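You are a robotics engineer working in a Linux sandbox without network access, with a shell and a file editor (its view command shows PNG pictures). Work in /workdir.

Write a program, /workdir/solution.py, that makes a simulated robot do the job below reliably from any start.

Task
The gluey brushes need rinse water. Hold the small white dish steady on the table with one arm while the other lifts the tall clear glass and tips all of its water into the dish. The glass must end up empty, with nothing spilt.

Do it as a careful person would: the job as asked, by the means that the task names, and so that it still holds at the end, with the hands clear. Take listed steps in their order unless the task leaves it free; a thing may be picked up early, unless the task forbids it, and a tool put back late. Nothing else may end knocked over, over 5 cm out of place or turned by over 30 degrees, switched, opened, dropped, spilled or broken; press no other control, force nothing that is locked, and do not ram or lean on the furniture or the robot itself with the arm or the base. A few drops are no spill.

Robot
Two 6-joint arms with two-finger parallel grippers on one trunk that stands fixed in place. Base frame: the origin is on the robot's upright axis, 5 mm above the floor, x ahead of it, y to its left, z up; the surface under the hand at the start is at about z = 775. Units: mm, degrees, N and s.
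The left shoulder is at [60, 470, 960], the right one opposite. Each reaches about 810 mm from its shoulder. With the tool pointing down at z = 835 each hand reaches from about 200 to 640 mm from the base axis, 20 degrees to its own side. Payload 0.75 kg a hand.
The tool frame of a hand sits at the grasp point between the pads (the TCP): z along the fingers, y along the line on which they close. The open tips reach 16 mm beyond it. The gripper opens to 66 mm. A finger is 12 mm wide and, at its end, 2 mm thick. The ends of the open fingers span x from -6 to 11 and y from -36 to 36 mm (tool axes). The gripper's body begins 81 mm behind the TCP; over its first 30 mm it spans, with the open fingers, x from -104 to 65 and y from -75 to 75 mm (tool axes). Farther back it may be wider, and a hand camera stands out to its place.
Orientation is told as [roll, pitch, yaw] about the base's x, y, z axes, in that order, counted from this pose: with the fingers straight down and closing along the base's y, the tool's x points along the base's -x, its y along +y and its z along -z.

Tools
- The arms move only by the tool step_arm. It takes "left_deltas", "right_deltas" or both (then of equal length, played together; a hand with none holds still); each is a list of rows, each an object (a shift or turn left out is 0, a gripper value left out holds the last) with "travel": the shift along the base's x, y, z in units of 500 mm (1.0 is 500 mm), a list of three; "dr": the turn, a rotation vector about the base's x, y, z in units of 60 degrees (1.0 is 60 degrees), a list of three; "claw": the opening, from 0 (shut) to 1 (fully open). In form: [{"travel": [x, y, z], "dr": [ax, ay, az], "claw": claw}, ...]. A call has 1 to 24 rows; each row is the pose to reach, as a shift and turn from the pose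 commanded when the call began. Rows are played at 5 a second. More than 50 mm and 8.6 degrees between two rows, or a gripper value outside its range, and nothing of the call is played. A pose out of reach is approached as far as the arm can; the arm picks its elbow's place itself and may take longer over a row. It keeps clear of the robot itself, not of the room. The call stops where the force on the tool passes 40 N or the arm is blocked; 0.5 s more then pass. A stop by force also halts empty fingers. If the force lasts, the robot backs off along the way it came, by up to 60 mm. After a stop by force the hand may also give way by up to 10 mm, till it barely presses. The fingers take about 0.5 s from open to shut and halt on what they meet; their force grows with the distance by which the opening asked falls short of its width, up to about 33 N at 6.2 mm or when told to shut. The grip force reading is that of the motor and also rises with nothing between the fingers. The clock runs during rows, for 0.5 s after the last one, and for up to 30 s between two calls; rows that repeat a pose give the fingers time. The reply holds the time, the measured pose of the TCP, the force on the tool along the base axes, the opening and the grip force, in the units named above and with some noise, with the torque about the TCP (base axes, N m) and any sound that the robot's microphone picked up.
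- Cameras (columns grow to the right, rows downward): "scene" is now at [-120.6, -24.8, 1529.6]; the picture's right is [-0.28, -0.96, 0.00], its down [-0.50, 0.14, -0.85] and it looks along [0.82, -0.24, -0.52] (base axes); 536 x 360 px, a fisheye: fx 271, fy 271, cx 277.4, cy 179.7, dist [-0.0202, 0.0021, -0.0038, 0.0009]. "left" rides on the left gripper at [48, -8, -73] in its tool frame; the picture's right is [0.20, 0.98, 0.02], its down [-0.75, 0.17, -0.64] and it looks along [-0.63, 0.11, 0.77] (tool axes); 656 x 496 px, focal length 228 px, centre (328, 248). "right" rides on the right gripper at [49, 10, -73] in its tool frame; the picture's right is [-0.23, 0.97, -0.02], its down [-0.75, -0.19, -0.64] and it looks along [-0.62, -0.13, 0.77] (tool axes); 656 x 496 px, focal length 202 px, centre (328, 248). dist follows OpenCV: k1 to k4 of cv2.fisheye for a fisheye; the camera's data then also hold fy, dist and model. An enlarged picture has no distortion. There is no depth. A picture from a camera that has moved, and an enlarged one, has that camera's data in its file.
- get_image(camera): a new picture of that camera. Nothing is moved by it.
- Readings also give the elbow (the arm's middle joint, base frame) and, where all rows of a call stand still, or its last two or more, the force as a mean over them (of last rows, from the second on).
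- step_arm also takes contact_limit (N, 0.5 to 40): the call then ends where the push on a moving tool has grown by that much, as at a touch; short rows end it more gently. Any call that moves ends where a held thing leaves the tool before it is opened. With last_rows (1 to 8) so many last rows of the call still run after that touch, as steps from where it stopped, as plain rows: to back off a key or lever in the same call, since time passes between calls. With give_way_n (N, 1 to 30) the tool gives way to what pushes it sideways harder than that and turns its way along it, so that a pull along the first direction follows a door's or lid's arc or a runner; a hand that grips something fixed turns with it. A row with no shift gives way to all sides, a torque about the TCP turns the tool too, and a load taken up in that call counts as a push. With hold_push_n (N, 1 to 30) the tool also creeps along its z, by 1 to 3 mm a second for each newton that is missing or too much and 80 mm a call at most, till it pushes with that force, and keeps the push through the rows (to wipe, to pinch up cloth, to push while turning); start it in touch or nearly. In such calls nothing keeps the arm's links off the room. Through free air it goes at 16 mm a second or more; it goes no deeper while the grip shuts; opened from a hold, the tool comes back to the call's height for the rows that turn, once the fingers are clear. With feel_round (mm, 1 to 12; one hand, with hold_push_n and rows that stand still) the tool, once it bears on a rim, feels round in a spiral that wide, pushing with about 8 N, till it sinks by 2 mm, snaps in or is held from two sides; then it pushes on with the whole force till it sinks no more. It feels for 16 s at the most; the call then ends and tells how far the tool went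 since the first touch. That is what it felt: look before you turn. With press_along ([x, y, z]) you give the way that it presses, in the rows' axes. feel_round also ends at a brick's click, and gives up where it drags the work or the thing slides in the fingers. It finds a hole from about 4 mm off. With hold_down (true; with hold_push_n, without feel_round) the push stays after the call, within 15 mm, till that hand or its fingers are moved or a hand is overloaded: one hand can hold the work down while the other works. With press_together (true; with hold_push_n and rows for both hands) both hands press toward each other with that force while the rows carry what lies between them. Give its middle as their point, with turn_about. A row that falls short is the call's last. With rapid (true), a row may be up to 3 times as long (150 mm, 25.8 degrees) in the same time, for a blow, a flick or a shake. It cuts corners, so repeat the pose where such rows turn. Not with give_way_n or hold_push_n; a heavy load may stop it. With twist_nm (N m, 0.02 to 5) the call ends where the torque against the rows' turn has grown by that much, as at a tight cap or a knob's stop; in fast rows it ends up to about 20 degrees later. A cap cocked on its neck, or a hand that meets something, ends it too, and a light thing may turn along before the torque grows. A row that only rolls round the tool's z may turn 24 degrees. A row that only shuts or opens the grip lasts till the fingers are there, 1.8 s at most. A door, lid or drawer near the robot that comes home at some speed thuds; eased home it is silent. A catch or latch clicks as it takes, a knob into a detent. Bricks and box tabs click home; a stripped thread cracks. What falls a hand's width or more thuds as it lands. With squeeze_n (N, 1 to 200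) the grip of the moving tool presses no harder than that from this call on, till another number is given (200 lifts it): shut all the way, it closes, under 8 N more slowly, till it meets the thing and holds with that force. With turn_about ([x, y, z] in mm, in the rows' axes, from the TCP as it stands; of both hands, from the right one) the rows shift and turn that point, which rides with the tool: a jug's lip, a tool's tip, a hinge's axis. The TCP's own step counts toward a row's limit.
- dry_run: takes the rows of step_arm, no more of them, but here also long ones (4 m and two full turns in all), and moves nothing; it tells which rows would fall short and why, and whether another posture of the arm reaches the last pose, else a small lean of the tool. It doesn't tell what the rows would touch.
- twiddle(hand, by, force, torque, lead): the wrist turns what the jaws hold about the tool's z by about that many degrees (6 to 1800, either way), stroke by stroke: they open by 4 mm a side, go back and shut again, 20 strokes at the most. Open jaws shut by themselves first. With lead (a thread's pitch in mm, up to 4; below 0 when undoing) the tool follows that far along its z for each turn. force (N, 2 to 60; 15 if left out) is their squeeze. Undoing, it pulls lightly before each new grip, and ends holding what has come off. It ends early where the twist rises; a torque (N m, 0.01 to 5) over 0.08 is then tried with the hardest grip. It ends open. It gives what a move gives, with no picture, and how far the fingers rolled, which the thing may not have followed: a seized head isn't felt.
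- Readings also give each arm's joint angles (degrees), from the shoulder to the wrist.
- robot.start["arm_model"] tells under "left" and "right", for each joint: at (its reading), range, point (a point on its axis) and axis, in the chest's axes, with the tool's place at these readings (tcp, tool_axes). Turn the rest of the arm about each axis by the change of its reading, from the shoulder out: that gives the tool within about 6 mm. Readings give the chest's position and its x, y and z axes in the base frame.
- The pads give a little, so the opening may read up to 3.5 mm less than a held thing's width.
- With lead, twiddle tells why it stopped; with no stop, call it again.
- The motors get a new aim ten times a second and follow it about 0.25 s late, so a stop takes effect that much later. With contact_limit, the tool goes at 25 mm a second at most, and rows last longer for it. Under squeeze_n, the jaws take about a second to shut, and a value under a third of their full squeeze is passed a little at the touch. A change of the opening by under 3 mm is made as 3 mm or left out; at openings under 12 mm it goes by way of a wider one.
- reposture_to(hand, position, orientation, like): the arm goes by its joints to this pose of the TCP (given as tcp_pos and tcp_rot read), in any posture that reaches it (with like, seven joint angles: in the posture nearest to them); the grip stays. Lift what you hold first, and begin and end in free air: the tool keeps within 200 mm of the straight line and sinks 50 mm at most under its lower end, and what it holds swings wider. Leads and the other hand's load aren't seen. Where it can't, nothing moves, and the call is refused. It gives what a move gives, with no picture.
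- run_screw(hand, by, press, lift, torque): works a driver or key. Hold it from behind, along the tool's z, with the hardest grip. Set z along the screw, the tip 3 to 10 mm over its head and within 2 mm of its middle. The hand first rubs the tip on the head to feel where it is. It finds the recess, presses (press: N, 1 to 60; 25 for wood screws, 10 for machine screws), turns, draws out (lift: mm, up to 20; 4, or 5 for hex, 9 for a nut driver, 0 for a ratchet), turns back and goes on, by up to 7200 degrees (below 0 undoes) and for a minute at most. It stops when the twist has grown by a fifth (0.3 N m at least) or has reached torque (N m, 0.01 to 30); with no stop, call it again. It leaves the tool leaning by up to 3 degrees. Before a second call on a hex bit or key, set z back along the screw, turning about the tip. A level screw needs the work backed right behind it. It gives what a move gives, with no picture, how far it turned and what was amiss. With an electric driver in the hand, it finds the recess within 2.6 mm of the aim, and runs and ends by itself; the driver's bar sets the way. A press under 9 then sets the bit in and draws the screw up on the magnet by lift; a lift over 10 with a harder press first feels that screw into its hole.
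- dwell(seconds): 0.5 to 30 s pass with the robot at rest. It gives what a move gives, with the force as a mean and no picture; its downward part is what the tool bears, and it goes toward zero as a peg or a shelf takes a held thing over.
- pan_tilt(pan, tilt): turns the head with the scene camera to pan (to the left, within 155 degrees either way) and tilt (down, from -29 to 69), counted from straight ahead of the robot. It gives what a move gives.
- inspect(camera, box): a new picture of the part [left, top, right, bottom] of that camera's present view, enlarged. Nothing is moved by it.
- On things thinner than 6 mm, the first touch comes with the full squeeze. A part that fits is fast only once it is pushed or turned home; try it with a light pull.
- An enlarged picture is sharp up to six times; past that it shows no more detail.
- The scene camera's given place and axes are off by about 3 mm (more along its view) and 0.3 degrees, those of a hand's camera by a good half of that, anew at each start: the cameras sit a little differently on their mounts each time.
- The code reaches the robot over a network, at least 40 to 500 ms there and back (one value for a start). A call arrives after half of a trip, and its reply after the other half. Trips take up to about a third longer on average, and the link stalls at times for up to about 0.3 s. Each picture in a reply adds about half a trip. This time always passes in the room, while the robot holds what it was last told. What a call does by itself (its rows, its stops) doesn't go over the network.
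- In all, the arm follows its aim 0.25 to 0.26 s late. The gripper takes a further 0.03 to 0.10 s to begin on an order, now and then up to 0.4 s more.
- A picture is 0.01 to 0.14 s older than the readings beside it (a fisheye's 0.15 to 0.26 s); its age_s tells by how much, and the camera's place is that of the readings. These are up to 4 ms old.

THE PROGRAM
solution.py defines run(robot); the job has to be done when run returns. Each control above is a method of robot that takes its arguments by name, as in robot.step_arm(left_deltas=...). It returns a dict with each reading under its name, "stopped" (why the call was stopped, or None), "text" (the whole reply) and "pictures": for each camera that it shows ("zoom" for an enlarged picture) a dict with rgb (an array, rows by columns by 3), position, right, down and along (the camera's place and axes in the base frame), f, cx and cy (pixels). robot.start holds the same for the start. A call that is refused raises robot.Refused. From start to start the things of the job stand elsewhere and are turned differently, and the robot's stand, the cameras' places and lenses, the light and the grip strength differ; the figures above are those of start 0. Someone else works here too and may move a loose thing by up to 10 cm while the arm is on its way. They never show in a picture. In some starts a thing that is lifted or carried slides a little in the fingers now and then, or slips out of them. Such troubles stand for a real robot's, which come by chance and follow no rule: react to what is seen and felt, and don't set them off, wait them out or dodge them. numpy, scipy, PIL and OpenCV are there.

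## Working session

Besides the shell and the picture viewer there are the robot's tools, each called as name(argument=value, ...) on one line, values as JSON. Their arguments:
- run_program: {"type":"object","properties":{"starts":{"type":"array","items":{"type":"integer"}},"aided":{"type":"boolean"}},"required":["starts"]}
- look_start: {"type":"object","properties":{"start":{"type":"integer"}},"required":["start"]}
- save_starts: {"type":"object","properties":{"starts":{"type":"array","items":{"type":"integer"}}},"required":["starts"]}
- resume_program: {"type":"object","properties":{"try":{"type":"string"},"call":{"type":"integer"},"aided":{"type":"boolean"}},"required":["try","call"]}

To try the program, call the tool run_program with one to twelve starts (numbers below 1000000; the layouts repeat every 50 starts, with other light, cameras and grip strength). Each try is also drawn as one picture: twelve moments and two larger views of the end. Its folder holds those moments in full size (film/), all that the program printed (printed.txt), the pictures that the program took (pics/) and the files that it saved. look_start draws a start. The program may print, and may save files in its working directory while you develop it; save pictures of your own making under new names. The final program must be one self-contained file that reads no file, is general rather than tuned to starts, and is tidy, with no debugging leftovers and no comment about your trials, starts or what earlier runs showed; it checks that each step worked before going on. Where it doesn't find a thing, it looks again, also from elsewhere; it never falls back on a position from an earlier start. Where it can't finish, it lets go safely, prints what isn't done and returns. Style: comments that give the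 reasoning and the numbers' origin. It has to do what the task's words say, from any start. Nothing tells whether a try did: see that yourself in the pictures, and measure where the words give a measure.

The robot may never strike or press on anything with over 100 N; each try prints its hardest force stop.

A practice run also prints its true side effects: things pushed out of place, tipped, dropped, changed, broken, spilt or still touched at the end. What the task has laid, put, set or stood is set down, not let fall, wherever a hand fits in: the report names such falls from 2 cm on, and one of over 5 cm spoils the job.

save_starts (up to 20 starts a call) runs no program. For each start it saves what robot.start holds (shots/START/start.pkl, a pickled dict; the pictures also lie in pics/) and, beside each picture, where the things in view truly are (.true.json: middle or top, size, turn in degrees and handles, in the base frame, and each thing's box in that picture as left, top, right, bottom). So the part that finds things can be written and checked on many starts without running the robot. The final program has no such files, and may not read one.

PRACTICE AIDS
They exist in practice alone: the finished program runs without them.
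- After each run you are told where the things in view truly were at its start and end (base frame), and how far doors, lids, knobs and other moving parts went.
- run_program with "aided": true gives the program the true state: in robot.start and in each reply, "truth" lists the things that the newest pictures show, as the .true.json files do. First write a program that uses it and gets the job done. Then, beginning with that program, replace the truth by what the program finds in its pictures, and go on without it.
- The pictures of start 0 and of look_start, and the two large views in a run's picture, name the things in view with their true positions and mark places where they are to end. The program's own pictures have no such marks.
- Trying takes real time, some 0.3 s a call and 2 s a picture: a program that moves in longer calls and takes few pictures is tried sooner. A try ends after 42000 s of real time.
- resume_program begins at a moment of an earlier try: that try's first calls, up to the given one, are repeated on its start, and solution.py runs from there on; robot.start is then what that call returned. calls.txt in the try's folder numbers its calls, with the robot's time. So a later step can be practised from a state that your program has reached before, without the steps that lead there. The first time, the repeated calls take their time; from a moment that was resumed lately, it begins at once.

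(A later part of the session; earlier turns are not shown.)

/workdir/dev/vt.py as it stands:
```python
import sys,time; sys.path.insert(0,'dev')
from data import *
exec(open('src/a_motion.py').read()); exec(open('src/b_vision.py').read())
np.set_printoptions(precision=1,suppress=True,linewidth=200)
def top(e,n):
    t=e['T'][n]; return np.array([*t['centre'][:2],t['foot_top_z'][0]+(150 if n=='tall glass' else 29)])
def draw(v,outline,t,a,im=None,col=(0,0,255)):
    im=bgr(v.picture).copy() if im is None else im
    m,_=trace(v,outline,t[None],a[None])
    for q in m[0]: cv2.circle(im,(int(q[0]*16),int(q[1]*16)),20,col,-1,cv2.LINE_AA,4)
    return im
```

run_program(starts=[50,51,54,56,57,58,59,61,62,63], aided=true)

```text
start 50: the program ran to its end; ended at 142 s after 109 calls; force stops 0; side effects: none; picture: runs/051_start50/film.png
truly, at the start (base frame, mm): tall glass middle [410.0, 122.0, 850.0], turned -63.0 degrees; small dish middle [373.0, -145.0, 790.0], turned 79.0 degrees; kitchen scale tare button middle [534.0, 77.0, 794.0], slid to -0.0 (shut 0.0, open 2.0); kitchen scale middle [614.0, 141.0, 784.0], turned -84.0 degrees; soft mop brush middle [528.0, -324.0, 783.0], turned -170.0 degrees; heart stamp middle [595.0, -290.0, 799.0], turned -149.0 degrees; jar lid middle [660.0, -193.0, 798.0], turned -65.0 degrees
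truly, at the end (base frame, mm): tall glass middle [415.0, 120.0, 850.0], turned -68.0 degrees; small dish middle [316.0, -122.0, 790.0], turned 74.0 degrees; soft mop brush middle [528.0, -324.0, 783.0], turned -170.0 degrees; heart stamp middle [595.0, -290.0, 799.0], turned -149.0 degrees; ring stamp middle [645.0, -355.0, 799.0], turned -20.0 degrees; magenta flake jar middle [606.0, -645.0, 792.0], turned -92.0 degrees
truly, parts that move: kitchen scale tare button slides from 0 (shut) to 2 (open) mm: -0 at the start, -0 to -0 on the way, -0 at the end; dial turns from 0 (shut) to 355 (open) degrees: 0 at the start, 0 to 0 on the way, 0 at the end
Trying again: the dish is not where it was.
Done: the glass stands empty, its water is in the dish.

start 51: the program ran to its end; ended at 149 s after 113 calls; force stops 0; side effects: none; picture: runs/051_start51/film.png
truly, at the start (base frame, mm): tall glass middle [443.0, 172.0, 847.0], turned 57.0 degrees; small dish middle [428.0, -126.0, 787.0], turned -151.0 degrees; kitchen scale tare button middle [625.0, 240.0, 791.0], slid to -0.0 (shut 0.0, open 2.0)
truly, at the end (base frame, mm): tall glass middle [447.0, 166.0, 847.0], turned 53.0 degrees; small dish middle [467.0, -51.0, 787.0], turned -151.0 degrees; kitchen scale middle [700.0, 310.0, 781.0], turned -80.0 degrees; kitchen scale tare button middle [625.0, 240.0, 791.0], slid to -0.0 (shut 0.0, open 2.0); magenta flake jar middle [687.0, -483.0, 789.0], turned -94.0 degrees
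truly, parts that move: kitchen scale tare button slides from 0 (shut) to 2 (open) mm: -0 at the start, -0 to -0 on the way, -0 at the end; dial turns from 0 (shut) to 355 (open) degrees: 0 at the start, 0 to 0 on the way, 0 at the end
Trying again: the dish is not where it was.
Done: the glass stands empty, its water is in the dish.

start 54: the program ran to its end; ended at 313 s after 217 calls; force stops 1, the hardest at 40 N; side effects: none; picture: runs/051_start54/film.png
truly, at the start (base frame, mm): tall glass middle [471.0, 42.0, 862.0], turned 0.0 degrees; small dish middle [316.0, -139.0, 802.0], turned 165.0 degrees; kitchen scale tare button middle [489.0, 204.0, 806.0], slid to -0.0 (shut 0.0, open 2.0); soft mop brush middle [528.0, -177.0, 795.0], turned -8.0 degrees; kitchen scale middle [564.0, 274.0, 796.0], turned -79.0 degrees; ring stamp middle [619.0, -214.0, 811.0], turned -36.0 degrees
truly, at the end (base frame, mm): tall glass middle [468.0, 40.0, 862.0], turned 2.0 degrees; small dish middle [301.0, -204.0, 802.0], turned 163.0 degrees; kitchen scale middle [564.0, 274.0, 796.0], turned -79.0 degrees; magenta flake jar middle [618.0, -495.0, 804.0], turned -90.0 degrees; soft mop brush middle [528.0, -177.0, 795.0], turned -8.0 degrees; large black card middle [633.0, -594.0, 790.0], its own corners [[513.0, -461.0, 790.0], [537.0, -746.0, 790.0], [752.0, -728.0, 790.0], [728.0, -443.0, 790.0]], 100% lying open; paper sheet middle [653.0, -564.0, 789.0], its own corners [[532.0, -436.0, 789.0], [559.0, -714.0, 789.0], [774.0, -692.0, 789.0], [746.0, -414.0, 789.0]], 100% lying open; paper sheet middle [662.0, -564.0, 790.0], its own corners [[541.0, -436.0, 789.0], [568.0, -714.0, 789.0], [783.0, -692.0, 792.0], [755.0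, -415.0, 790.0]], 100% lying open; ring stamp middle [619.0, -214.0, 811.0], turned -36.0 degrees
truly, parts that move: kitchen scale tare button slides from 0 (shut) to 2 (open) mm: -0 at the start, -0 to -0 on the way, -0 at the end; dial turns from 0 (shut) to 355 (open) degrees: 0 at the start, 0 to 0 on the way, 0 at the end
Trying again: the dish is not where it was.
Trying again: the right arm stopped (stopped in row 4 (right hand): the force on the tool passed its limit at 40 N (the readings are from after the stop); the commanded pose is now the measured one).
Trying again: the glass has slid in the fingers.
Trying again: the glass has slid in the fingers.
Done: the glass stands empty, its water is in the dish.

start 56: the program ran to its end; ended at 158 s after 126 calls; force stops 1, the hardest at 44 N; side effects: none; picture: runs/051_start56/film.png
truly, at the start (base frame, mm): tall glass middle [246.0, 110.0, 857.0], turned 149.0 degrees; small dish middle [431.0, -52.0, 796.0], turned -90.0 degrees; kitchen scale tare button middle [504.0, 210.0, 801.0], slid to -0.0 (shut 0.0, open 2.0); kitchen scale middle [581.0, 277.0, 791.0], turned -81.0 degrees; soft mop brush middle [512.0, -198.0, 790.0], turned -168.0 degrees; heart stamp middle [580.0, -129.0, 806.0], turned -155.0 degrees; dial middle [683.0, 147.0, 830.0], turned to 0.0 degrees (shut 0.0, open 355.0); kitchen timer middle [683.0, 147.0, 799.0], turned -45.0 degrees; jar lid middle [614.0, -59.0, 805.0], turned -37.0 degrees
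truly, at the end (base frame, mm): tall glass middle [234.0, 105.0, 857.0], turned 138.0 degrees; small dish middle [432.0, -51.0, 796.0], turned -95.0 degrees; kitchen scale middle [581.0, 277.0, 791.0], turned -81.0 degrees; magenta flake jar middle [606.0, -515.0, 798.0], turned -89.0 degrees; soft mop brush middle [512.0, -198.0, 790.0], turned -168.0 degrees; ring stamp middle [603.0, -274.0, 806.0], turned -74.0 degrees; large black card middle [623.0, -613.0, 785.0], its own corners [[500.0, -482.0, 785.0], [530.0, -767.0, 784.0], [745.0, -745.0, 785.0], [715.0, -460.0, 785.0]], 100% lying open; paper sheet middle [642.0, -583.0, 784.0], its own corners [[518.0, -457.0, 784.0], [552.0, -734.0, 784.0], [766.0, -708.0, 784.0], [733.0, -431.0, 784.0]], 100% lying open; paper sheet middle [651.0, -583.0, 784.0], its own corners [[527.0, -457.0, 784.0], [561.0, -735.0, 784.0], [775.0, -709.0, 787.0], [742.0, -432.0, 784.0]], 100% lying open
truly, parts that move: kitchen scale tare button slides from 0 (shut) to 2 (open) mm: -0 at the start, -0 to -0 on the way, -0 at the end; dial turns from 0 (shut) to 355 (open) degrees: 0 at the start, 0 to 0 on the way, 0 at the end
Trying again: the right arm stopped (stopped in row 4 (right hand): the force on the tool passed its limit at 44 N (the readings are from after the stop); the commanded pose is now the measured one).
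Done: the glass stands empty, its water is in the dish.

start 57: the program ran to its end; ended at 132 s after 105 calls; force stops 0; side effects: none; picture: runs/051_start57/film.png
truly, at the start (base frame, mm): tall glass middle [314.0, 123.0, 856.0], turned -131.0 degrees; small dish middle [460.0, -37.0, 796.0], turned 146.0 degrees; kitchen scale tare button middle [515.0, 220.0, 800.0], slid to -0.0 (shut 0.0, open 2.0); soft mop brush middle [504.0, -211.0, 789.0], turned -7.0 degrees; dial middle [594.0, 100.0, 829.0], turned to 0.0 degrees (shut 0.0, open 355.0); ring stamp middle [558.0, -195.0, 805.0], turned -101.0 degrees; kitchen scale middle [606.0, 267.0, 790.0], turned -95.0 degrees; kitchen timer middle [594.0, 100.0, 798.0], turned -105.0 degrees; jar lid middle [630.0, -85.0, 804.0], turned -94.0 degrees; heart stamp middle [649.0, -153.0, 805.0], turned -122.0 degrees; jar lid middle [697.0, 70.0, 808.0], turned -38.0 degrees
truly, at the end (base frame, mm): tall glass middle [310.0, 103.0, 856.0], turned -148.0 degrees; small dish middle [462.0, -34.0, 796.0], turned 147.0 degrees; kitchen scale middle [606.0, 267.0, 790.0], turned -95.0 degrees; soft mop brush middle [504.0, -211.0, 789.0], turned -7.0 degrees; ring stamp middle [558.0, -195.0, 805.0], turned -101.0 degrees; large black card middle [597.0, -631.0, 784.0], its own corners [[481.0, -495.0, 784.0], [498.0, -780.0, 783.0], [713.0, -768.0, 784.0], [697.0, -482.0, 784.0]], 100% lying open; paper sheet middle [618.0, -601.0, 783.0], its own corners [[500.0, -470.0, 783.0], [521.0, -749.0, 783.0], [736.0, -733.0, 783.0], [715.0, -454.0, 783.0]], 100% lying open; paper sheet middle [627.0, -602.0, 783.0], its own corners [[509.0, -471.0, 783.0], [530.0, -749.0, 783.0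], [745.0, -733.0, 786.0], [725.0, -455.0, 784.0]], 100% lying open; jar lid middle [678.0, -505.0, 790.0], turned -131.0 degrees; pad lid middle [690.0, -351.0, 796.0], turned -80.0 degrees
truly, parts that move: kitchen scale tare button slides from 0 (shut) to 2 (open) mm: -0 at the start, -0 to -0 on the way, -0 at the end; dial turns from 0 (shut) to 355 (open) degrees: 0 at the start, 0 to 0.2 on the way, 0.2 at the end
Done: the glass stands empty, its water is in the dish.

start 58: the program ran to its end; ended at 118 s after 96 calls; force stops 0; side effects: none; picture: runs/051_start58/film.png
truly, at the start (base frame, mm): tall glass middle [390.0, 51.0, 849.0], turned -35.0 degrees; small dish middle [431.0, -83.0, 788.0], turned -152.0 degrees
truly, at the end (base frame, mm): tall glass middle [389.0, 49.0, 849.0], turned -34.0 degrees; small dish middle [426.0, -77.0, 788.0], turned -140.0 degrees; soft mop brush middle [615.0, -356.0, 782.0], turned -174.0 degrees; ring stamp middle [703.0, -402.0, 798.0], turned -38.0 degrees
truly, parts that move: kitchen scale tare button slides from 0 (shut) to 2 (open) mm: -0 at the start, -0 to -0 on the way, -0 at the end; dial turns from 0 (shut) to 355 (open) degrees: 0 at the start, 0 to 0 on the way, 0 at the end
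Done: the glass stands empty, its water is in the dish.

start 59: the program ran to its end; ended at 129 s after 102 calls; force stops 0; side effects: none; picture: runs/051_start59/film.png
truly, at the start (base frame, mm): tall glass middle [406.0, 122.0, 855.0], turned 137.0 degrees; small dish middle [419.0, -155.0, 795.0], turned 64.0 degrees; soft mop brush middle [534.0, -219.0, 788.0], turned -7.0 degrees; ring stamp middle [588.0, -195.0, 805.0], turned -94.0 degrees; jar lid middle [660.0, -93.0, 804.0], turned -125.0 degrees; heart stamp middle [672.0, -171.0, 805.0], turned -145.0 degrees; kitchen scale tare button middle [562.0, 194.0, 799.0], slid to -0.0 (shut 0.0, open 2.0)
truly, at the end (base frame, mm): tall glass middle [410.0, 116.0, 855.0], turned 133.0 degrees; small dish middle [421.0, -151.0, 795.0], turned 67.0 degrees; soft mop brush middle [534.0, -219.0, 788.0], turned -7.0 degrees; magenta flake jar middle [617.0, -539.0, 797.0], turned -91.0 degrees; kitchen scale middle [647.0, 251.0, 789.0], turned -89.0 degrees; kitchen scale tare button middle [562.0, 194.0, 799.0], slid to -0.0 (shut 0.0, open 2.0); ring stamp middle [588.0, -195.0, 805.0], turned -94.0 degrees; large black card middle [630.0, -638.0, 783.0], its own corners [[513.0, -503.0, 783.0], [532.0, -788.0, 783.0], [747.0, -774.0, 783.0], [729.0, -489.0, 783.0]], 100% lying open; paper sheet middle [651.0, -608.0, 782.0], its own corners [[532.0, -478.0, 782.0], [555.0, -756.0, 782.0], [770.0, -739.0, 782.0], [747.0, -460.0, 782.0]], 100% lying open
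truly, parts that move: kitchen scale tare button slides from 0 (shut) to 2 (open) mm: -0 at the start, -0 to -0 on the way, -0 at the end; dial turns from 0 (shut) to 355 (open) degrees: 0 at the start, 0 to 0 on the way, 0 at the end
Done: the glass stands empty, its water is in the dish.

start 61: the program ran to its end; ended at 178 s after 145 calls; force stops 0; side effects: none; picture: runs/051_start61/film.png
truly, at the start (base frame, mm): tall glass middle [334.0, 189.0, 849.0], turned 12.0 degrees; small dish middle [366.0, -121.0, 788.0], turned 32.0 degrees; kitchen scale tare button middle [511.0, 140.0, 793.0], slid to -0.0 (shut 0.0, open 2.0); kitchen scale middle [585.0, 210.0, 783.0], turned -79.0 degrees; dial middle [712.0, 81.0, 821.0], turned to 0.0 degrees (shut 0.0, open 355.0); soft mop brush middle [511.0, -239.0, 782.0], turned -9.0 degrees; kitchen timer middle [712.0, 81.0, 791.0], turned -113.0 degrees
truly, at the end (base frame, mm): tall glass middle [327.0, 177.0, 849.0], turned -34.0 degrees; small dish middle [361.0, -117.0, 788.0], turned 41.0 degrees; soft mop brush middle [511.0, -239.0, 782.0], turned -9.0 degrees; magenta flake jar middle [585.0, -562.0, 790.0], turned -93.0 degrees; ring stamp middle [599.0, -291.0, 798.0], turned -99.0 degrees; kitchen scale middle [585.0, 210.0, 783.0], turned -79.0 degrees; large black card middle [595.0, -661.0, 776.0], its own corners [[482.0, -522.0, 776.0], [493.0, -808.0, 776.0], [709.0, -800.0, 777.0], [698.0, -515.0, 777.0]], 100% lying open; paper sheet middle [617.0, -632.0, 776.0], its own corners [[502.0, -498.0, 776.0], [517.0, -777.0, 776.0], [732.0, -766.0, 776.0], [718.0, -487.0, 776.0]], 100% lying open; paper sheet middle [626.0, -633.0, 776.0], its own corners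 [[511.0, -499.0, 776.0], [526.0, -778.0, 776.0], [741.0, -767.0, 779.0], [727.0, -488.0, 776.0]], 100% lying open; jar lid middle [679.0, -537.0, 782.0], turned -133.0 degrees; pad lid middle [694.0, -384.0, 789.0], turned -82.0 degrees
truly, parts that move: kitchen scale tare button slides from 0 (shut) to 2 (open) mm: -0 at the start, -0 to -0 on the way, -0 at the end; dial turns from 0 (shut) to 355 (open) degrees: 0 at the start, 0 to 0 on the way, 0 at the end
Trying again: the glass has slid in the fingers.
Done: the glass stands empty, its water is in the dish.

start 62: the program ran to its end; ended at 126 s after 105 calls; force stops 0; side effects: none; picture: runs/051_start62/film.png
truly, at the start (base frame, mm): tall glass middle [468.0, 49.0, 856.0], turned -163.0 degrees; small dish middle [357.0, -3.0, 795.0], turned 21.0 degrees; kitchen scale tare button middle [541.0, 246.0, 800.0], slid to -0.0 (shut 0.0, open 2.0); dial middle [653.0, 150.0, 829.0], turned to 0.0 degrees (shut 0.0, open 355.0); kitchen scale middle [631.0, 294.0, 790.0], turned -95.0 degrees; kitchen timer middle [653.0, 150.0, 798.0], turned -67.0 degrees; soft mop brush middle [531.0, -184.0, 789.0], turned -168.0 degrees; heart stamp middle [591.0, -151.0, 805.0], turned -138.0 degrees
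truly, at the end (base frame, mm): tall glass middle [473.0, 42.0, 856.0], turned -170.0 degrees; small dish middle [307.0, -52.0, 795.0], turned 22.0 degrees; kitchen scale middle [631.0, 294.0, 790.0], turned -95.0 degrees; magenta flake jar middle [626.0, -501.0, 797.0], turned -89.0 degrees; soft mop brush middle [531.0, -184.0, 789.0], turned -168.0 degrees; ring stamp middle [610.0, -266.0, 805.0], turned -118.0 degrees; large black card middle [643.0, -599.0, 784.0], its own corners [[520.0, -469.0, 784.0], [551.0, -753.0, 783.0], [766.0, -730.0, 784.0], [735.0, -445.0, 784.0]], 100% lying open; paper sheet middle [663.0, -568.0, 783.0], its own corners [[538.0, -443.0, 783.0], [573.0, -720.0, 783.0], [787.0, -694.0, 783.0], [753.0, -416.0, 783.0]], 100% lying open; paper sheet middle [672.0, -569.0, 783.0], its own corners [[547.0, -443.0, 783.0], [582.0, -721.0, 783.0], [796.0, -694.0, 786.0], [762.0, -417.0, 783.0]], 100% lying open
truly, parts that move: kitchen scale tare button slides from 0 (shut) to 2 (open) mm: -0 at the start, -0 to -0 on the way, -0 at the end; dial turns from 0 (shut) to 355 (open) degrees: 0 at the start, 0 to 0 on the way, 0 at the end
Trying again: the dish is not where it was.
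Done: the glass stands empty, its water is in the dish.

start 63: the program ran to its end; ended at 157 s after 111 calls; force stops 0; side effects: none; picture: runs/051_start63/film.png
truly, at the start (base frame, mm): tall glass middle [477.0, 159.0, 863.0], turned 117.0 degrees; small dish middle [443.0, -110.0, 802.0], turned -63.0 degrees; kitchen scale tare button middle [561.0, 215.0, 807.0], slid to -0.0 (shut 0.0, open 2.0); kitchen scale middle [656.0, 252.0, 797.0], turned -101.0 degrees; soft mop brush middle [564.0, -215.0, 796.0], turned -12.0 degrees
truly, at the end (base frame, mm): tall glass middle [480.0, 163.0, 863.0], turned 119.0 degrees; small dish middle [444.0, -86.0, 802.0], turned -66.0 degrees; magenta flake jar middle [618.0, -541.0, 804.0], turned -96.0 degrees; kitchen scale tare button middle [561.0, 215.0, 807.0], slid to -0.0 (shut 0.0, open 2.0); kitchen scale middle [656.0, 252.0, 797.0], turned -101.0 degrees; soft mop brush middle [564.0, -215.0, 796.0], turned -13.0 degrees; ring stamp middle [635.0, -297.0, 812.0], turned -74.0 degrees; large black card middle [623.0, -641.0, 791.0], its own corners [[518.0, -496.0, 791.0], [512.0, -782.0, 790.0], [728.0, -786.0, 791.0], [734.0, -500.0, 791.0]], 100% lying open; paper sheet middle [646.0, -613.0, 790.0], its own corners [[539.0, -473.0, 790.0], [537.0, -752.0, 790.0], [753.0, -753.0, 790.0], [755.0, -474.0, 790.0]], 100% lying open; paper sheet middle [655.0, -614.0, 790.0], its own corners [[548.0, -474.0, 790.0], [546.0, -753.0, 790.0], [762.0, -755.0, 793.0], [764.0, -475.0, 790.0]], 100% lying open
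truly, parts that move: kitchen scale tare button slides from 0 (shut) to 2 (open) mm: -0 at the start, -0 to -0 on the way, -0 at the end; dial turns from 0 (shut) to 355 (open) degrees: 0 at the start, 0 to 0 on the way, 0 at the end
Trying again: the dish is not where it was.
Done: the glass stands empty, its water is in the dish.
```

```bash
cd /workdir && cat dev/log.py; python3 dev/log.py runs/051_start56 2>&1 | head -70
```

```text
import pickle,sys,numpy as np
from scipy.spatial.transform import Rotation as Rot
np.set_printoptions(precision=1,suppress=True,linewidth=200)
L=pickle.load(open('/workdir/runs/'+sys.argv[1]+'/log.pkl','rb'))
flt=sys.argv[2] if len(sys.argv)>2 else ''
def v(x,p=0): return '['+' '.join(f'{a:.{p}f}' for a in x)+']'
def tr(e,n):
    t=e['T'].get(n); return f"{n[6].upper()}{v(t['centre'][:2])} z{t['foot_top_z'][0]:.0f} t{t['tilt']:.0f}" if t else ''
n=0
for e in L:
    n=e.get('n',n); s=e['state']
    if not any(f in e['tag'] for f in flt.split(',')): continue
    h='right' if 'dish' in e['tag'] else 'left'; T=tr(e,'small dish' if h=='right' else 'tall glass')
    tag='/'.join(e['tag'].split('/')[-2:]); pre=f"{n} {s['time']:.0f}s {tag}"
    if e['call']=='move': print(pre,'miss',v(e['miss']),'lag',v((e['end']-e['command'])[:3],1),'F',v(s[h+'_ft_force']),s[h+"_opening"],s[h+"_gripper_force"],T)
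    elif e['call']=='fit':
        t,a,sc=e['result'][:3]; g=e['guess']; x=''
        if e['kind']=='GLASS_FROM_SIDE':
            A=Rot.from_euler('xyz',s['left_tcp_rot'],degrees=True).as_matrix()@np.diag([-1,1,-1]); x='inhand'+v(A.T@(t-s['left_tcp_pos']),1)+v(np.degrees(A.T@a)[1:],1)
        print(pre,'FIT',f'{sc:.2f}',v(t),'d',v(t-g[0],1),f'tilt {np.degrees(np.arccos(a[2])):.1f}',x,T)
    elif e['call']=='trouble': print(pre,'TROUBLE',e['text'])
    elif 'n' not in e: pass
    elif e['stopped'] or 'out of reach' in e['text']: print(pre,'STOP',e['stopped'],[l for l in e['text'].split('\n') if 'reach' in l])
    elif e['tag'].endswith(('grip','touch_down')): print(pre,v(s[h+'_tcp_pos'],1),'F',v(s[h+'_ft_force']),s[h+"_opening"],s[h+"_gripper_force"],T)
Traceback (most recent call last):
  File "/workdir/dev/log.py", line 4, in <module>
    L=pickle.load(open('/workdir/runs/'+sys.argv[1]+'/log.pkl','rb'))
                  ~~~~^^^^^^^^^^^^^^^^^^^^^^^^^^^^^^^^^^^^^^^^^^^^^^
FileNotFoundError: [Errno 2] No such file or directory: '/workdir/runs/runs/051_start56/log.pkl'
```

```bash
cd /workdir && cat src/b_vision.py
```

```text
# -------------------------------------------------------------------------------------------- seeing

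# The vessels' dimensions. With no depth camera, it is their size that gives their distance.
GLASS_HEIGHT, GLASS_RADIUS = 150.0, 31.0
DISH_HEIGHT, DISH_RADIUS = 29.0, 44.5
DISH_PROFILE = [(43.6, DISH_HEIGHT), (DISH_RADIUS, 27.5), (42.5, 20), (38.5, 12), (31, 5)]  # radius, height

WATER_TINT = 0.025  # a centimetre of this water takes some 5 % more red than green; half of that counts


class View:
    """A picture with its camera."""

    def __init__(self, picture):
        self.picture = picture
        self.position = np.array(picture["position"])
        self.axes = np.array([picture["right"], picture["down"], picture["along"]])
        # Contrasts are taken as ratios, to be free of the light; the 20 keeps grain in black parts small.
        self.grey = picture["rgb"].astype(np.float32).mean(axis=2) + 20

    def project(self, points):
        x, y, z = np.moveaxis((points - self.position) @ self.axes.T, -1, 0)
        scale = self.picture["f"] / np.maximum(z, 1)
        if self.picture.get("model") == "fisheye":
            off_axis = np.maximum(np.hypot(x, y), 1e-6)
            angle = np.arctan2(off_axis, z)
            bent = angle * np.polyval([*self.picture["dist"][::-1], 1], angle**2)
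            scale = self.picture["f"] * bent / off_axis
        return np.stack([self.picture["cx"] + scale * x, self.picture["cy"] + scale * y], axis=-1)

    def pixels_per_mm(self, point):
        return self.picture["f"] / max((point - self.position) @ self.axes[2], 50)


def sample(image, pixels):
    return cv2.remap(image, pixels.astype(np.float32), None, cv2.INTER_LINEAR)


# A cue takes a view and a tolerance in pixels. It gives a function that scores short strokes, given by
# their pixels and outward normals: 1 on a clear edge of the cue's kind, 0 on none.

def any_edge(view, width):
    """An edge along the stroke, however faint: clear glass and white on white have little contrast."""
    smooth = cv2.GaussianBlur(np.log(view.grey), (0, 0), 1.2)
    dx, dy = (cv2.Sobel(smooth, cv2.CV_32F, *order, scale=1 / 8) for order in ((1, 0), (0, 1)))
    crest = cv2.Canny(np.int16(dx * 2e4), np.int16(dy * 2e4), 1, 1, L2gradient=True) > 0
    grain = max(4 * np.percentile(np.hypot(dx, dy), 30), 0.004)  # from the picture's blank parts
    weight = crest / (dx**2 + dy**2 + grain**2) * width * np.sqrt(2 * np.pi)
    # Directions as doubled angles, so that the two flanks of a line add up under the blur.
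    doubled = np.float32(np.dstack([(dx**2 - dy**2) * weight, 2 * dx * dy * weight]))
    field = cv2.GaussianBlur(doubled, (0, 0), width)

    def score(pixels, normals):
        nx, ny = np.moveaxis(normals, -1, 0)
        found = sample(field, pixels)
        return np.tanh(np.maximum(found[..., 0] * (nx**2 - ny**2) + found[..., 1] * 2 * nx * ny, -0.2))
    return score


def outermost_edge(view, width):
    """An edge with none beside it on the outside: a glass wall shows many lines within its outline."""
    edge = any_edge(view, width)
    return lambda pixels, normals: (edge(pixels, normals)
                                    - 0.7 * np.maximum(edge(pixels + 3 * width * normals, normals), 0))


def contrast(view, width):
    """How much darker the inside of a stroke is than its outside; 0 beyond the picture's border."""
    grey = cv2.GaussianBlur(view.grey, (0, 0), 0.7 * width)

    def step(pixels, normals):
        outside, inside = (sample(grey, pixels + side * width * normals) for side in (1, -1))
        return (outside - inside) / (outside + inside + 1) * (np.minimum(outside, inside) > 19)
    return step


def strong_edge(view, width):
    """A step either way: the dish is darker than the table but lighter than its own shadow."""
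    step = contrast(view, width)
    return lambda pixels, normals: np.tanh(np.abs(step(pixels, normals)) / 0.1)


def dark_band_edge(view, width):
    """A step into the dark: seen from above, the glass's rim is a dark band."""
    step = contrast(view, width)
    return lambda pixels, normals: np.tanh(np.maximum(step(pixels, normals), 0) / 0.2)


def ring(radius, strokes, height=0.0):
    angle = np.linspace(np.pi, -np.pi, strokes + 1)
    return np.stack([radius * np.cos(angle), radius * np.sin(angle), np.full_like(angle, height)], axis=1)


# An outline gives the lines of a vessel that an eye sees, clockwise about what they enclose. Its frame
# has its origin at the vessel's top, z along its axis and x toward the eye.

def dish_outline(eye):
    rings = np.vstack([ring(radius, 72, height - DISH_HEIGHT) for radius, height in DISH_PROFILE])
    seen = (rings - eye)[:, :2] * (eye[2] / (eye[2] - rings[:, 2:]))
    hull = cv2.convexHull(seen.astype(np.float32), returnPoints=False)[:, 0]
    return [rings[np.append(hull, hull[0])]]


def rim_outline(eye):
    """The outer and the inner edge of the glass's 2 mm rim."""
    order = 1 if eye[2] > 0 else -1
    return [ring(GLASS_RADIUS + 1, 48)[::order], ring(GLASS_RADIUS - 1, 48)[::-order]]


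def glass_outline(eye):
    """The glass's rim and its two sides, which taper slightly toward the foot."""
    cosine = min(GLASS_RADIUS / eye[0], 1)
    radius, height = np.linspace([GLASS_RADIUS + 0.5, -5], [GLASS_RADIUS - 1, 5 - GLASS_HEIGHT], 27).T
    side = np.stack([radius * cosine, radius * np.sqrt(1 - cosine**2), height], axis=1)
    return [ring(GLASS_RADIUS, 44)[::1 if eye[2] > 0 else -1], side, side[::-1] * [1, -1, 1]]


# The stages of a fit, from coarse to fine: outline, cue and tolerance in mm.
DISH = [(dish_outline, any_edge, 4), (dish_outline, any_edge, 2),
        (dish_outline, strong_edge, 1.2), (dish_outline, strong_edge, 0.5)]
DISH_ON_TABLE = DISH[2:]  # two unknowns need no coarse stages, which the holding hand's edges mislead
RIM = [(rim_outline, any_edge, 4), (rim_outline, any_edge, 2),
       (rim_outline, dark_band_edge, 1), (rim_outline, dark_band_edge, 0.5)]
GLASS = [(glass_outline, any_edge, 4), (glass_outline, any_edge, 2)]
GLASS_FROM_ABOVE = GLASS + RIM[2:]
GLASS_FROM_SIDE = GLASS + [(glass_outline, outermost_edge, 0.9), (glass_outline, outermost_edge, 0.6)]


def frames_facing(eye, tops, axes):
    across = unit(np.cross(axes, eye - tops))
    return np.stack([np.cross(across, axes), across, axes], axis=-2)


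def trace(view, outline, tops, axes):
    """The outline's strokes in the picture, as pixels and outward normals, for many poses at once."""
    frames = frames_facing(view.position, tops, axes)
    lines = outline(frames[0] @ (view.position - tops[0]))
    pixels = [view.project(tops[:, None] + line @ frames) for line in lines]
    strokes = np.hstack([np.diff(p, axis=1) for p in pixels])
    return np.hstack([(p[:, 1:] + p[:, :-1]) / 2 for p in pixels]), unit(strokes[..., ::-1] * [1, -1] + 1e-9)


def fit(view, stages, top, axis, spread, lean):
    """The top and axis that match the picture best, and their score, by differential evolution.

    The search starts about the given pose, uncertain by spread (mm, one or one per axis) and lean
    (degrees). The score is roughly the share of the outline that is clearly seen.
    """
    dice = np.random.default_rng(0)
    sideways = frames_facing(view.position, top, axis)[:2] * np.radians(lean)
    guesses = np.vstack([np.zeros(5), dice.normal(size=(6000, 5))])
    for outline, cue, width in stages:
        score = cue(view, max(width * view.pixels_per_mm(top), 1.0))
        for _ in range(7):
            tops, axes = top + guesses[:, :3] * spread, unit(axis + guesses[:, 3:] @ sideways)
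            scores = score(*trace(view, outline, tops, axes)).mean(axis=1)
            # A weak pull toward the expected pose settles ties in the coarse stages.
            ranks = np.argsort(0.0003 * width**2 * (guesses**2).sum(axis=1) - scores)[:50]
            best = guesses[ranks]
            a, b, c = best[dice.integers(len(best), size=(3, 500))]
            # Distance shows least in a picture, so the guesses are stirred most along the line of sight.
            stir = dice.normal(size=a.shape) * 0.02
            stir[:, :3] += dice.normal(size=(len(a), 1)) * (top - view.position) / 400 / np.max(spread)
            guesses = np.vstack([best, a + 0.6 * (b - c) + width * stir])
    return tops[ranks[0]], axes[ranks[0]], scores[ranks[0]]


def scan(view, outline, middle, half):
    """The three likeliest (score, top) of an upright vessel in a level square about middle."""
    steps = np.arange(-half, half, 4.0)
    tops = middle + np.stack(np.meshgrid(steps, steps, [0]), axis=-1).reshape(-1, 3)
    tops = np.vstack([middle, tops])
    scores = any_edge(view, 2.0)(*trace(view, outline, tops, np.broadcast_to(UP, tops.shape))).mean(axis=1)
    found = []
    for _ in range(3):
        best = scores.argmax()
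        found.append((scores[best], tops[best]))
        scores[np.linalg.norm(tops - tops[best], axis=1) < 30] = -1
    return found


def shows_water(view, middle, radius):
    """Whether the bottom of a vessel of this radius is tinted against the table around it."""
    def tint(radii):
        pixels = view.project(middle + np.array([ring(r, 40) for r in radii]))
        rgb = sample(view.picture["rgb"].astype(np.float32), pixels) + 1
        return np.median(np.log(rgb[..., 1] / rgb[..., 0]))
    return tint([6, 12, 18]) - tint([radius + 12, radius + 16]) > WATER_TINT
```

```bash
cd /workdir && python3 dev/log.py 051_start56 dish,free_right 2>&1 | head -50;  python3 dev/log.py 051_start54 dish,free_right 2>&1 | head -60; head -30 runs/051_start56/calls.txt
```

```text
3 7s free_right/grip [501.0 507.2 1036.7] F [17 1 -2] 66.0 0.1 L[246 110] z782 t0
8 8s find/glass_near FIT 0.95 [239 114 932] d [-7.2 -2.1 6.9] tilt 0.0  D[431 -52] z782 t0
11 8s find/dish_near FIT 0.58 [422 -46 811] d [0.2 -2.4 0.0] tilt 0.0  D[431 -52] z782 t0
13 15s hold_dish/sweep miss [-0 1 2] lag [-0.2 0.2 0.8] F [-12 -11 2] 26.0 0.0 D[431 -52] z782 t0
14 16s hold_dish/move miss [-1 -2 -3] lag [0.2 0.1 -0.0] F [4 2 5] 26.0 0.1 D[431 -52] z782 t0
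15 16s hold_dish/dish_from_hand FIT 0.60 [424 -50 801] d [1.6 -3.1 -10.2] tilt 4.1  D[431 -52] z782 t0
16 18s hold_dish/move miss [-1 1 0] lag [0.0 0.1 0.1] F [3 0 5] 26.0 0.1 D[431 -52] z782 t0
17 18s hold_dish/dish_from_hand FIT 0.43 [426 -45 794] d [2.7 4.8 -6.6] tilt 8.7  D[431 -52] z782 t0
18 20s hold_dish/move miss [0 -0 4] lag [-0.1 -0.4 0.7] F [-16 -16 14] 26.4 1.1 D[431 -52] z782 t0
19 22s hold_dish/move miss [1 0 4] lag [-0.1 -0.7 0.6] F [-18 -19 17] 26.9 2.6 D[431 -52] z782 t0
20 23s hold_dish/move miss [1 0 4] lag [-0.4 -0.9 0.6] F [-14 -18 21] 26.9 3.2 D[431 -52] z782 t0
21 25s hold_dish/move miss [1 1 4] lag [-0.6 -1.4 0.6] F [-18 -24 25] 26.9 3.2 D[431 -52] z782 t0
22 26s hold_dish/move STOP stopped in row 4 (right hand): the force on the tool passed its limit at 44 N (the readings are from after the stop); the commanded pose is now the measured one []
22 26s move/check TROUBLE ('the right arm stopped (stopped in row 4 (right hand): the force on the tool passed its limit at 44 N (the readings are from after the stop); the commanded pose is now the measured one)',)
23 28s free_right/grip [501.0 507.4 1036.8] F [-3 0 -1] 66.0 0.1 L[246 110] z782 t0
24 30s withdraw/move miss [3 3 5] lag [0.0 2.0 -0.1] F [-3 -0 -2] 66.0 0.0 L[246 110] z782 t0
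25 34s withdraw/sweep miss [3 5 15] lag [-0.1 1.6 -2.1] F [-3 -1 -3] 66.0 0.1 L[246 110] z782 t0
28 34s find/glass_near FIT 0.95 [239 114 932] d [-3.3 -2.2 0.1] tilt 0.0  D[432 -51] z782 t0
31 34s find/dish_near FIT 0.59 [423 -45 811] d [1.3 -1.1 0.0] tilt 0.0  D[432 -51] z782 t0
33 41s hold_dish/sweep miss [-2 2 -12] lag [-0.1 -0.5 0.1] F [-12 -10 2] 26.0 0.0 D[432 -51] z782 t0
34 42s hold_dish/move miss [-9 -3 -6] lag [0.2 -0.7 -0.6] F [4 3 7] 26.0 0.1 D[432 -51] z782 t0
35 42s hold_dish/dish_from_hand FIT 0.62 [425 -48 801] d [2.2 -3.3 -10.1] tilt 2.5  D[432 -51] z782 t0
36 44s hold_dish/move miss [-1 -1 -1] lag [-0.2 -0.7 0.2] F [-12 -12 4] 26.0 0.0 D[432 -51] z782 t0
37 44s hold_dish/dish_from_hand FIT 0.44 [427 -45 802] d [1.2 3.5 1.2] tilt 6.2  D[432 -51] z782 t0
38 46s hold_dish/move miss [-1 -2 -1] lag [-0.2 -0.7 0.4] F [-10 -10 6] 26.0 0.1 D[432 -51] z782 t0
39 49s hold_dish/grip [391.4 -66.0 803.3] F [-6 -6 4] 6.6 25.0 D[431 -51] z782 t0
40 50s hold_dish/touch_down [391.5 -65.5 803.7] F [-6 -7 9] 6.5 24.6 D[431 -51] z781 t1
41 50s check_dish/dish_near FIT 0.42 [423 -46 811] d [-0.0 -0.8 0.0] tilt 0.0  D[431 -51] z781 t1
77 87s check_dish/dish_near FIT 0.48 [423 -46 811] d [0.2 0.1 0.0] tilt 0.0  D[432 -51] z781 t1
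116 149s free_right/grip [496.6 510.0 1043.2] F [14 0 -3] 66.0 0.0 L[234 105] z782 t0
117 151s withdraw/move miss [6 -1 -1] lag [0.1 1.9 -0.1] F [14 -0 -3] 66.0 0.2 L[234 105] z782 t0
118 155s withdraw/sweep miss [1 5 11] lag [-0.5 1.6 -2.2] F [15 0 -3] 66.0 0.1 L[234 105] z782 t0
124 155s find/dish_near FIT 0.61 [424 -45 809] d [-1.6 -1.2 0.0] tilt 0.0  D[432 -51] z782 t0
3 7s free_right/grip [501.0 507.9 1036.5] F [14 2 -3] 65.9 0.1 L[471 42] z787 t0
8 8s find/glass_near FIT 0.90 [469 44 940] d [-17.5 -0.4 14.9] tilt 0.0  D[316 -139] z787 t0
11 8s find/dish_near FIT 0.54 [316 -137 819] d [-1.8 -1.3 0.0] tilt 0.0  D[316 -139] z787 t0
13 17s hold_dish/sweep miss [-1 -1 0] lag [-0.2 0.1 -0.3] F [2 -1 7] 26.1 0.0 D[316 -139] z787 t0
14 18s hold_dish/move miss [1 -1 1] lag [0.2 -0.1 -0.2] F [1 1 5] 26.1 0.1 D[308 -205] z787 t0
15 18s hold_dish/dish_from_hand FIT 0.29 [315 -195 785] d [-0.8 -58.1 -34.3] tilt 2.5  D[308 -205] z787 t0
15 18s hold_dish/dish_from_hand TROUBLE ('the dish is not where it was',)
16 21s free_right/grip [501.0 507.9 1036.4] F [14 2 -2] 65.9 0.1 L[471 42] z787 t0
17 22s withdraw/move miss [2 -1 2] lag [-0.2 1.7 0.7] F [14 2 -3] 65.9 0.1 L[471 42] z787 t0
18 26s withdraw/sweep miss [-1 -2 4] lag [0.0 1.2 0.4] F [14 2 -2] 65.9 0.0 L[471 42] z787 t0
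21 26s find/glass_near FIT 0.90 [469 44 940] d [-1.3 -0.5 -0.2] tilt 0.0  D[308 -205] z787 t0
24 26s find/dish_near FIT 0.53 [309 -203 819] d [-1.4 -2.7 0.0] tilt 0.0  D[308 -205] z787 t0
26 33s hold_dish/sweep miss [-0 0 1] lag [-0.4 -0.1 -0.2] F [2 -2 7] 26.1 0.1 D[308 -205] z787 t0
27 35s hold_dish/move miss [-3 -1 -1] lag [-0.2 -0.4 0.3] F [-1 0 5] 26.1 0.1 D[308 -205] z787 t0
28 35s hold_dish/dish_from_hand FIT 0.51 [310 -203 814] d [1.7 0.2 -4.6] tilt 6.1  D[308 -205] z787 t0
29 37s hold_dish/move miss [2 -0 -1] lag [-0.3 -0.2 -0.1] F [2 1 5] 26.1 0.0 D[308 -205] z787 t0
30 37s hold_dish/dish_from_hand FIT 0.43 [316 -204 812] d [6.1 -1.3 -2.4] tilt 7.1  D[308 -205] z787 t0
31 40s hold_dish/move miss [1 -1 3] lag [0.1 -1.0 0.1] F [-6 -8 20] 26.5 1.2 D[308 -205] z787 t0
32 41s hold_dish/move STOP stopped in row 4 (right hand): the force on the tool passed its limit at 40 N (the readings are from after the stop); the commanded pose is now the measured one []
32 41s move/check TROUBLE ('the right arm stopped (stopped in row 4 (right hand): the force on the tool passed its limit at 40 N (the readings are from after the stop); the commanded pose is now the measured one)',)
33 43s free_right/grip [501.0 507.9 1036.5] F [-2 -1 -3] 65.9 0.0 L[471 42] z787 t0
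34 45s withdraw/move miss [2 0 1] lag [-0.1 1.3 0.3] F [-3 0 -3] 65.9 0.0 L[471 42] z787 t0
35 49s withdraw/sweep miss [-0 0 2] lag [0.1 1.5 -0.3] F [-2 -1 -2] 65.9 0.0 L[471 42] z787 t0
38 49s find/glass_near FIT 0.90 [468 44 940] d [-1.5 -0.4 0.2] tilt 0.0  D[308 -205] z787 t0
41 49s find/dish_near FIT 0.53 [308 -203 819] d [-1.6 1.3 0.0] tilt 0.0  D[308 -205] z787 t0
43 56s hold_dish/sweep miss [-1 3 -1] lag [0.2 -0.5 -0.1] F [-1 -3 3] 26.1 0.0 D[308 -205] z787 t0
44 58s hold_dish/move miss [-0 2 1] lag [0.0 -0.5 -0.2] F [0 -1 4] 26.1 0.1 D[308 -205] z787 t0
45 58s hold_dish/dish_from_hand FIT 0.53 [311 -203 815] d [2.1 -0.6 -4.1] tilt 4.4  D[308 -205] z787 t0
46 60s hold_dish/move miss [1 -0 1] lag [0.2 -0.8 -0.3] F [1 -1 5] 26.1 0.1 D[308 -205] z787 t0
47 60s hold_dish/dish_from_hand FIT 0.46 [316 -203 814] d [5.2 -0.1 -0.7] tilt 2.5  D[308 -205] z787 t0
48 63s hold_dish/move miss [-1 -2 -2] lag [0.3 -0.8 -0.1] F [0 4 6] 26.1 0.0 D[308 -205] z787 t0
49 66s hold_dish/grip [275.6 -218.7 812.2] F [0 -1 3] 9.8 6.2 D[299 -206] z786 t1
50 68s hold_dish/move miss [-2 -3 -0] lag [-0.2 -1.0 0.4] F [-6 -10 11] 9.8 6.2 D[297 -164] z786 t2
51 69s hold_dish/touch_down [274.2 -175.6 811.3] F [-7 -9 16] 10.1 7.6 D[297 -163] z784 t5
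52 69s check_dish/dish_near FIT 0.54 [299 -161 819] d [-9.1 -3.3 0.0] tilt 0.0  D[297 -163] z784 t5
168 232s check_dish/dish_near FIT 0.57 [299 -159 819] d [-0.1 1.8 0.0] tilt 0.0  D[297 -161] z784 t5
205 299s slide_dish_back/move miss [3 1 3] lag [0.2 0.9 -0.4] F [5 7 -7] 9.4 5.3 D[300 -204] z786 t2
206 301s slide_dish_back/touch_down [278.0 -217.7 814.6] F [2 2 -2] 8.6 19.7 D[301 -204] z785 t2
207 303s free_right/grip [494.7 505.8 1049.7] F [12 -0 -2] 65.9 0.1 L[468 40] z787 t0
208 305s withdraw/move miss [1 -1 -1] lag [-0.0 1.1 0.5] F [13 0 -2] 65.9 0.1 L[468 40] z787 t0
209 308s withdraw/sweep miss [2 -1 1] lag [-0.1 1.5 -0.0] F [13 1 -2] 65.9 0.1 L[468 40] z787 t0
215 308s find/dish_near FIT 0.54 [302 -202 819] d [0.1 -1.7 0.0] tilt 0.0  D[301 -204] z787 t0
1 3.1 s reposture_to
2 5.2 s reposture_to
3 6.8 s step_arm
4 8.3 s pan_tilt
5 8.4 s get_image
6 8.6 s inspect
7 9.0 s inspect
8 9.5 s inspect
9 9.9 s inspect
10 10.2 s inspect
11 10.7 s inspect
12 10.9 s dry_run
13 15.0 s step_arm
14 16.4 s step_arm
15 16.6 s get_image
16 18.3 s step_arm
17 18.4 s get_image
18 20.5 s step_arm
19 22.0 s step_arm
20 23.4 s step_arm
21 24.9 s step_arm
22 26.1 s step_arm
23 27.6 s step_arm
24 29.9 s step_arm
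25 34.1 s step_arm
26 34.2 s inspect
27 34.6 s inspect
28 35.0 s inspect
29 35.5 s inspect
30 35.9 s inspect
```

```bash
cd /workdir && cat dev/fits.py; python3 dev/fits.py '051_start5[46]' dish_from_hand 4 0.6
```

```text
exec(open('/workdir/dev/vt.py').read())
# usage: fits.py runpattern tagfilter cols scale [slice]
ims=[];lab=[]
for d in sorted(glob.glob('runs/'+sys.argv[1])):
    E=[e for e in pickle.load(open(d+'/log.pkl','rb')) if e['call']=='fit' and any(f in e['tag'] for f in sys.argv[2].split(','))]
    if len(sys.argv)>5: E=eval('E['+sys.argv[5]+']')
    for e in E:
        o=globals()[e['kind']][0][0]; o=(lambda eye:[ring(31,20)]) if o is rim_outline else o
        ims.append(draw(View(e['picture']),o,*e['result'][:2])); lab.append(d.split('start')[1]+' '+e['tag'].split('/')[-2]+f" {e['result'][2]:.2f}")
mont(ims,int(sys.argv[3]),'dev/m1.png',float(sys.argv[4]),lab)
```

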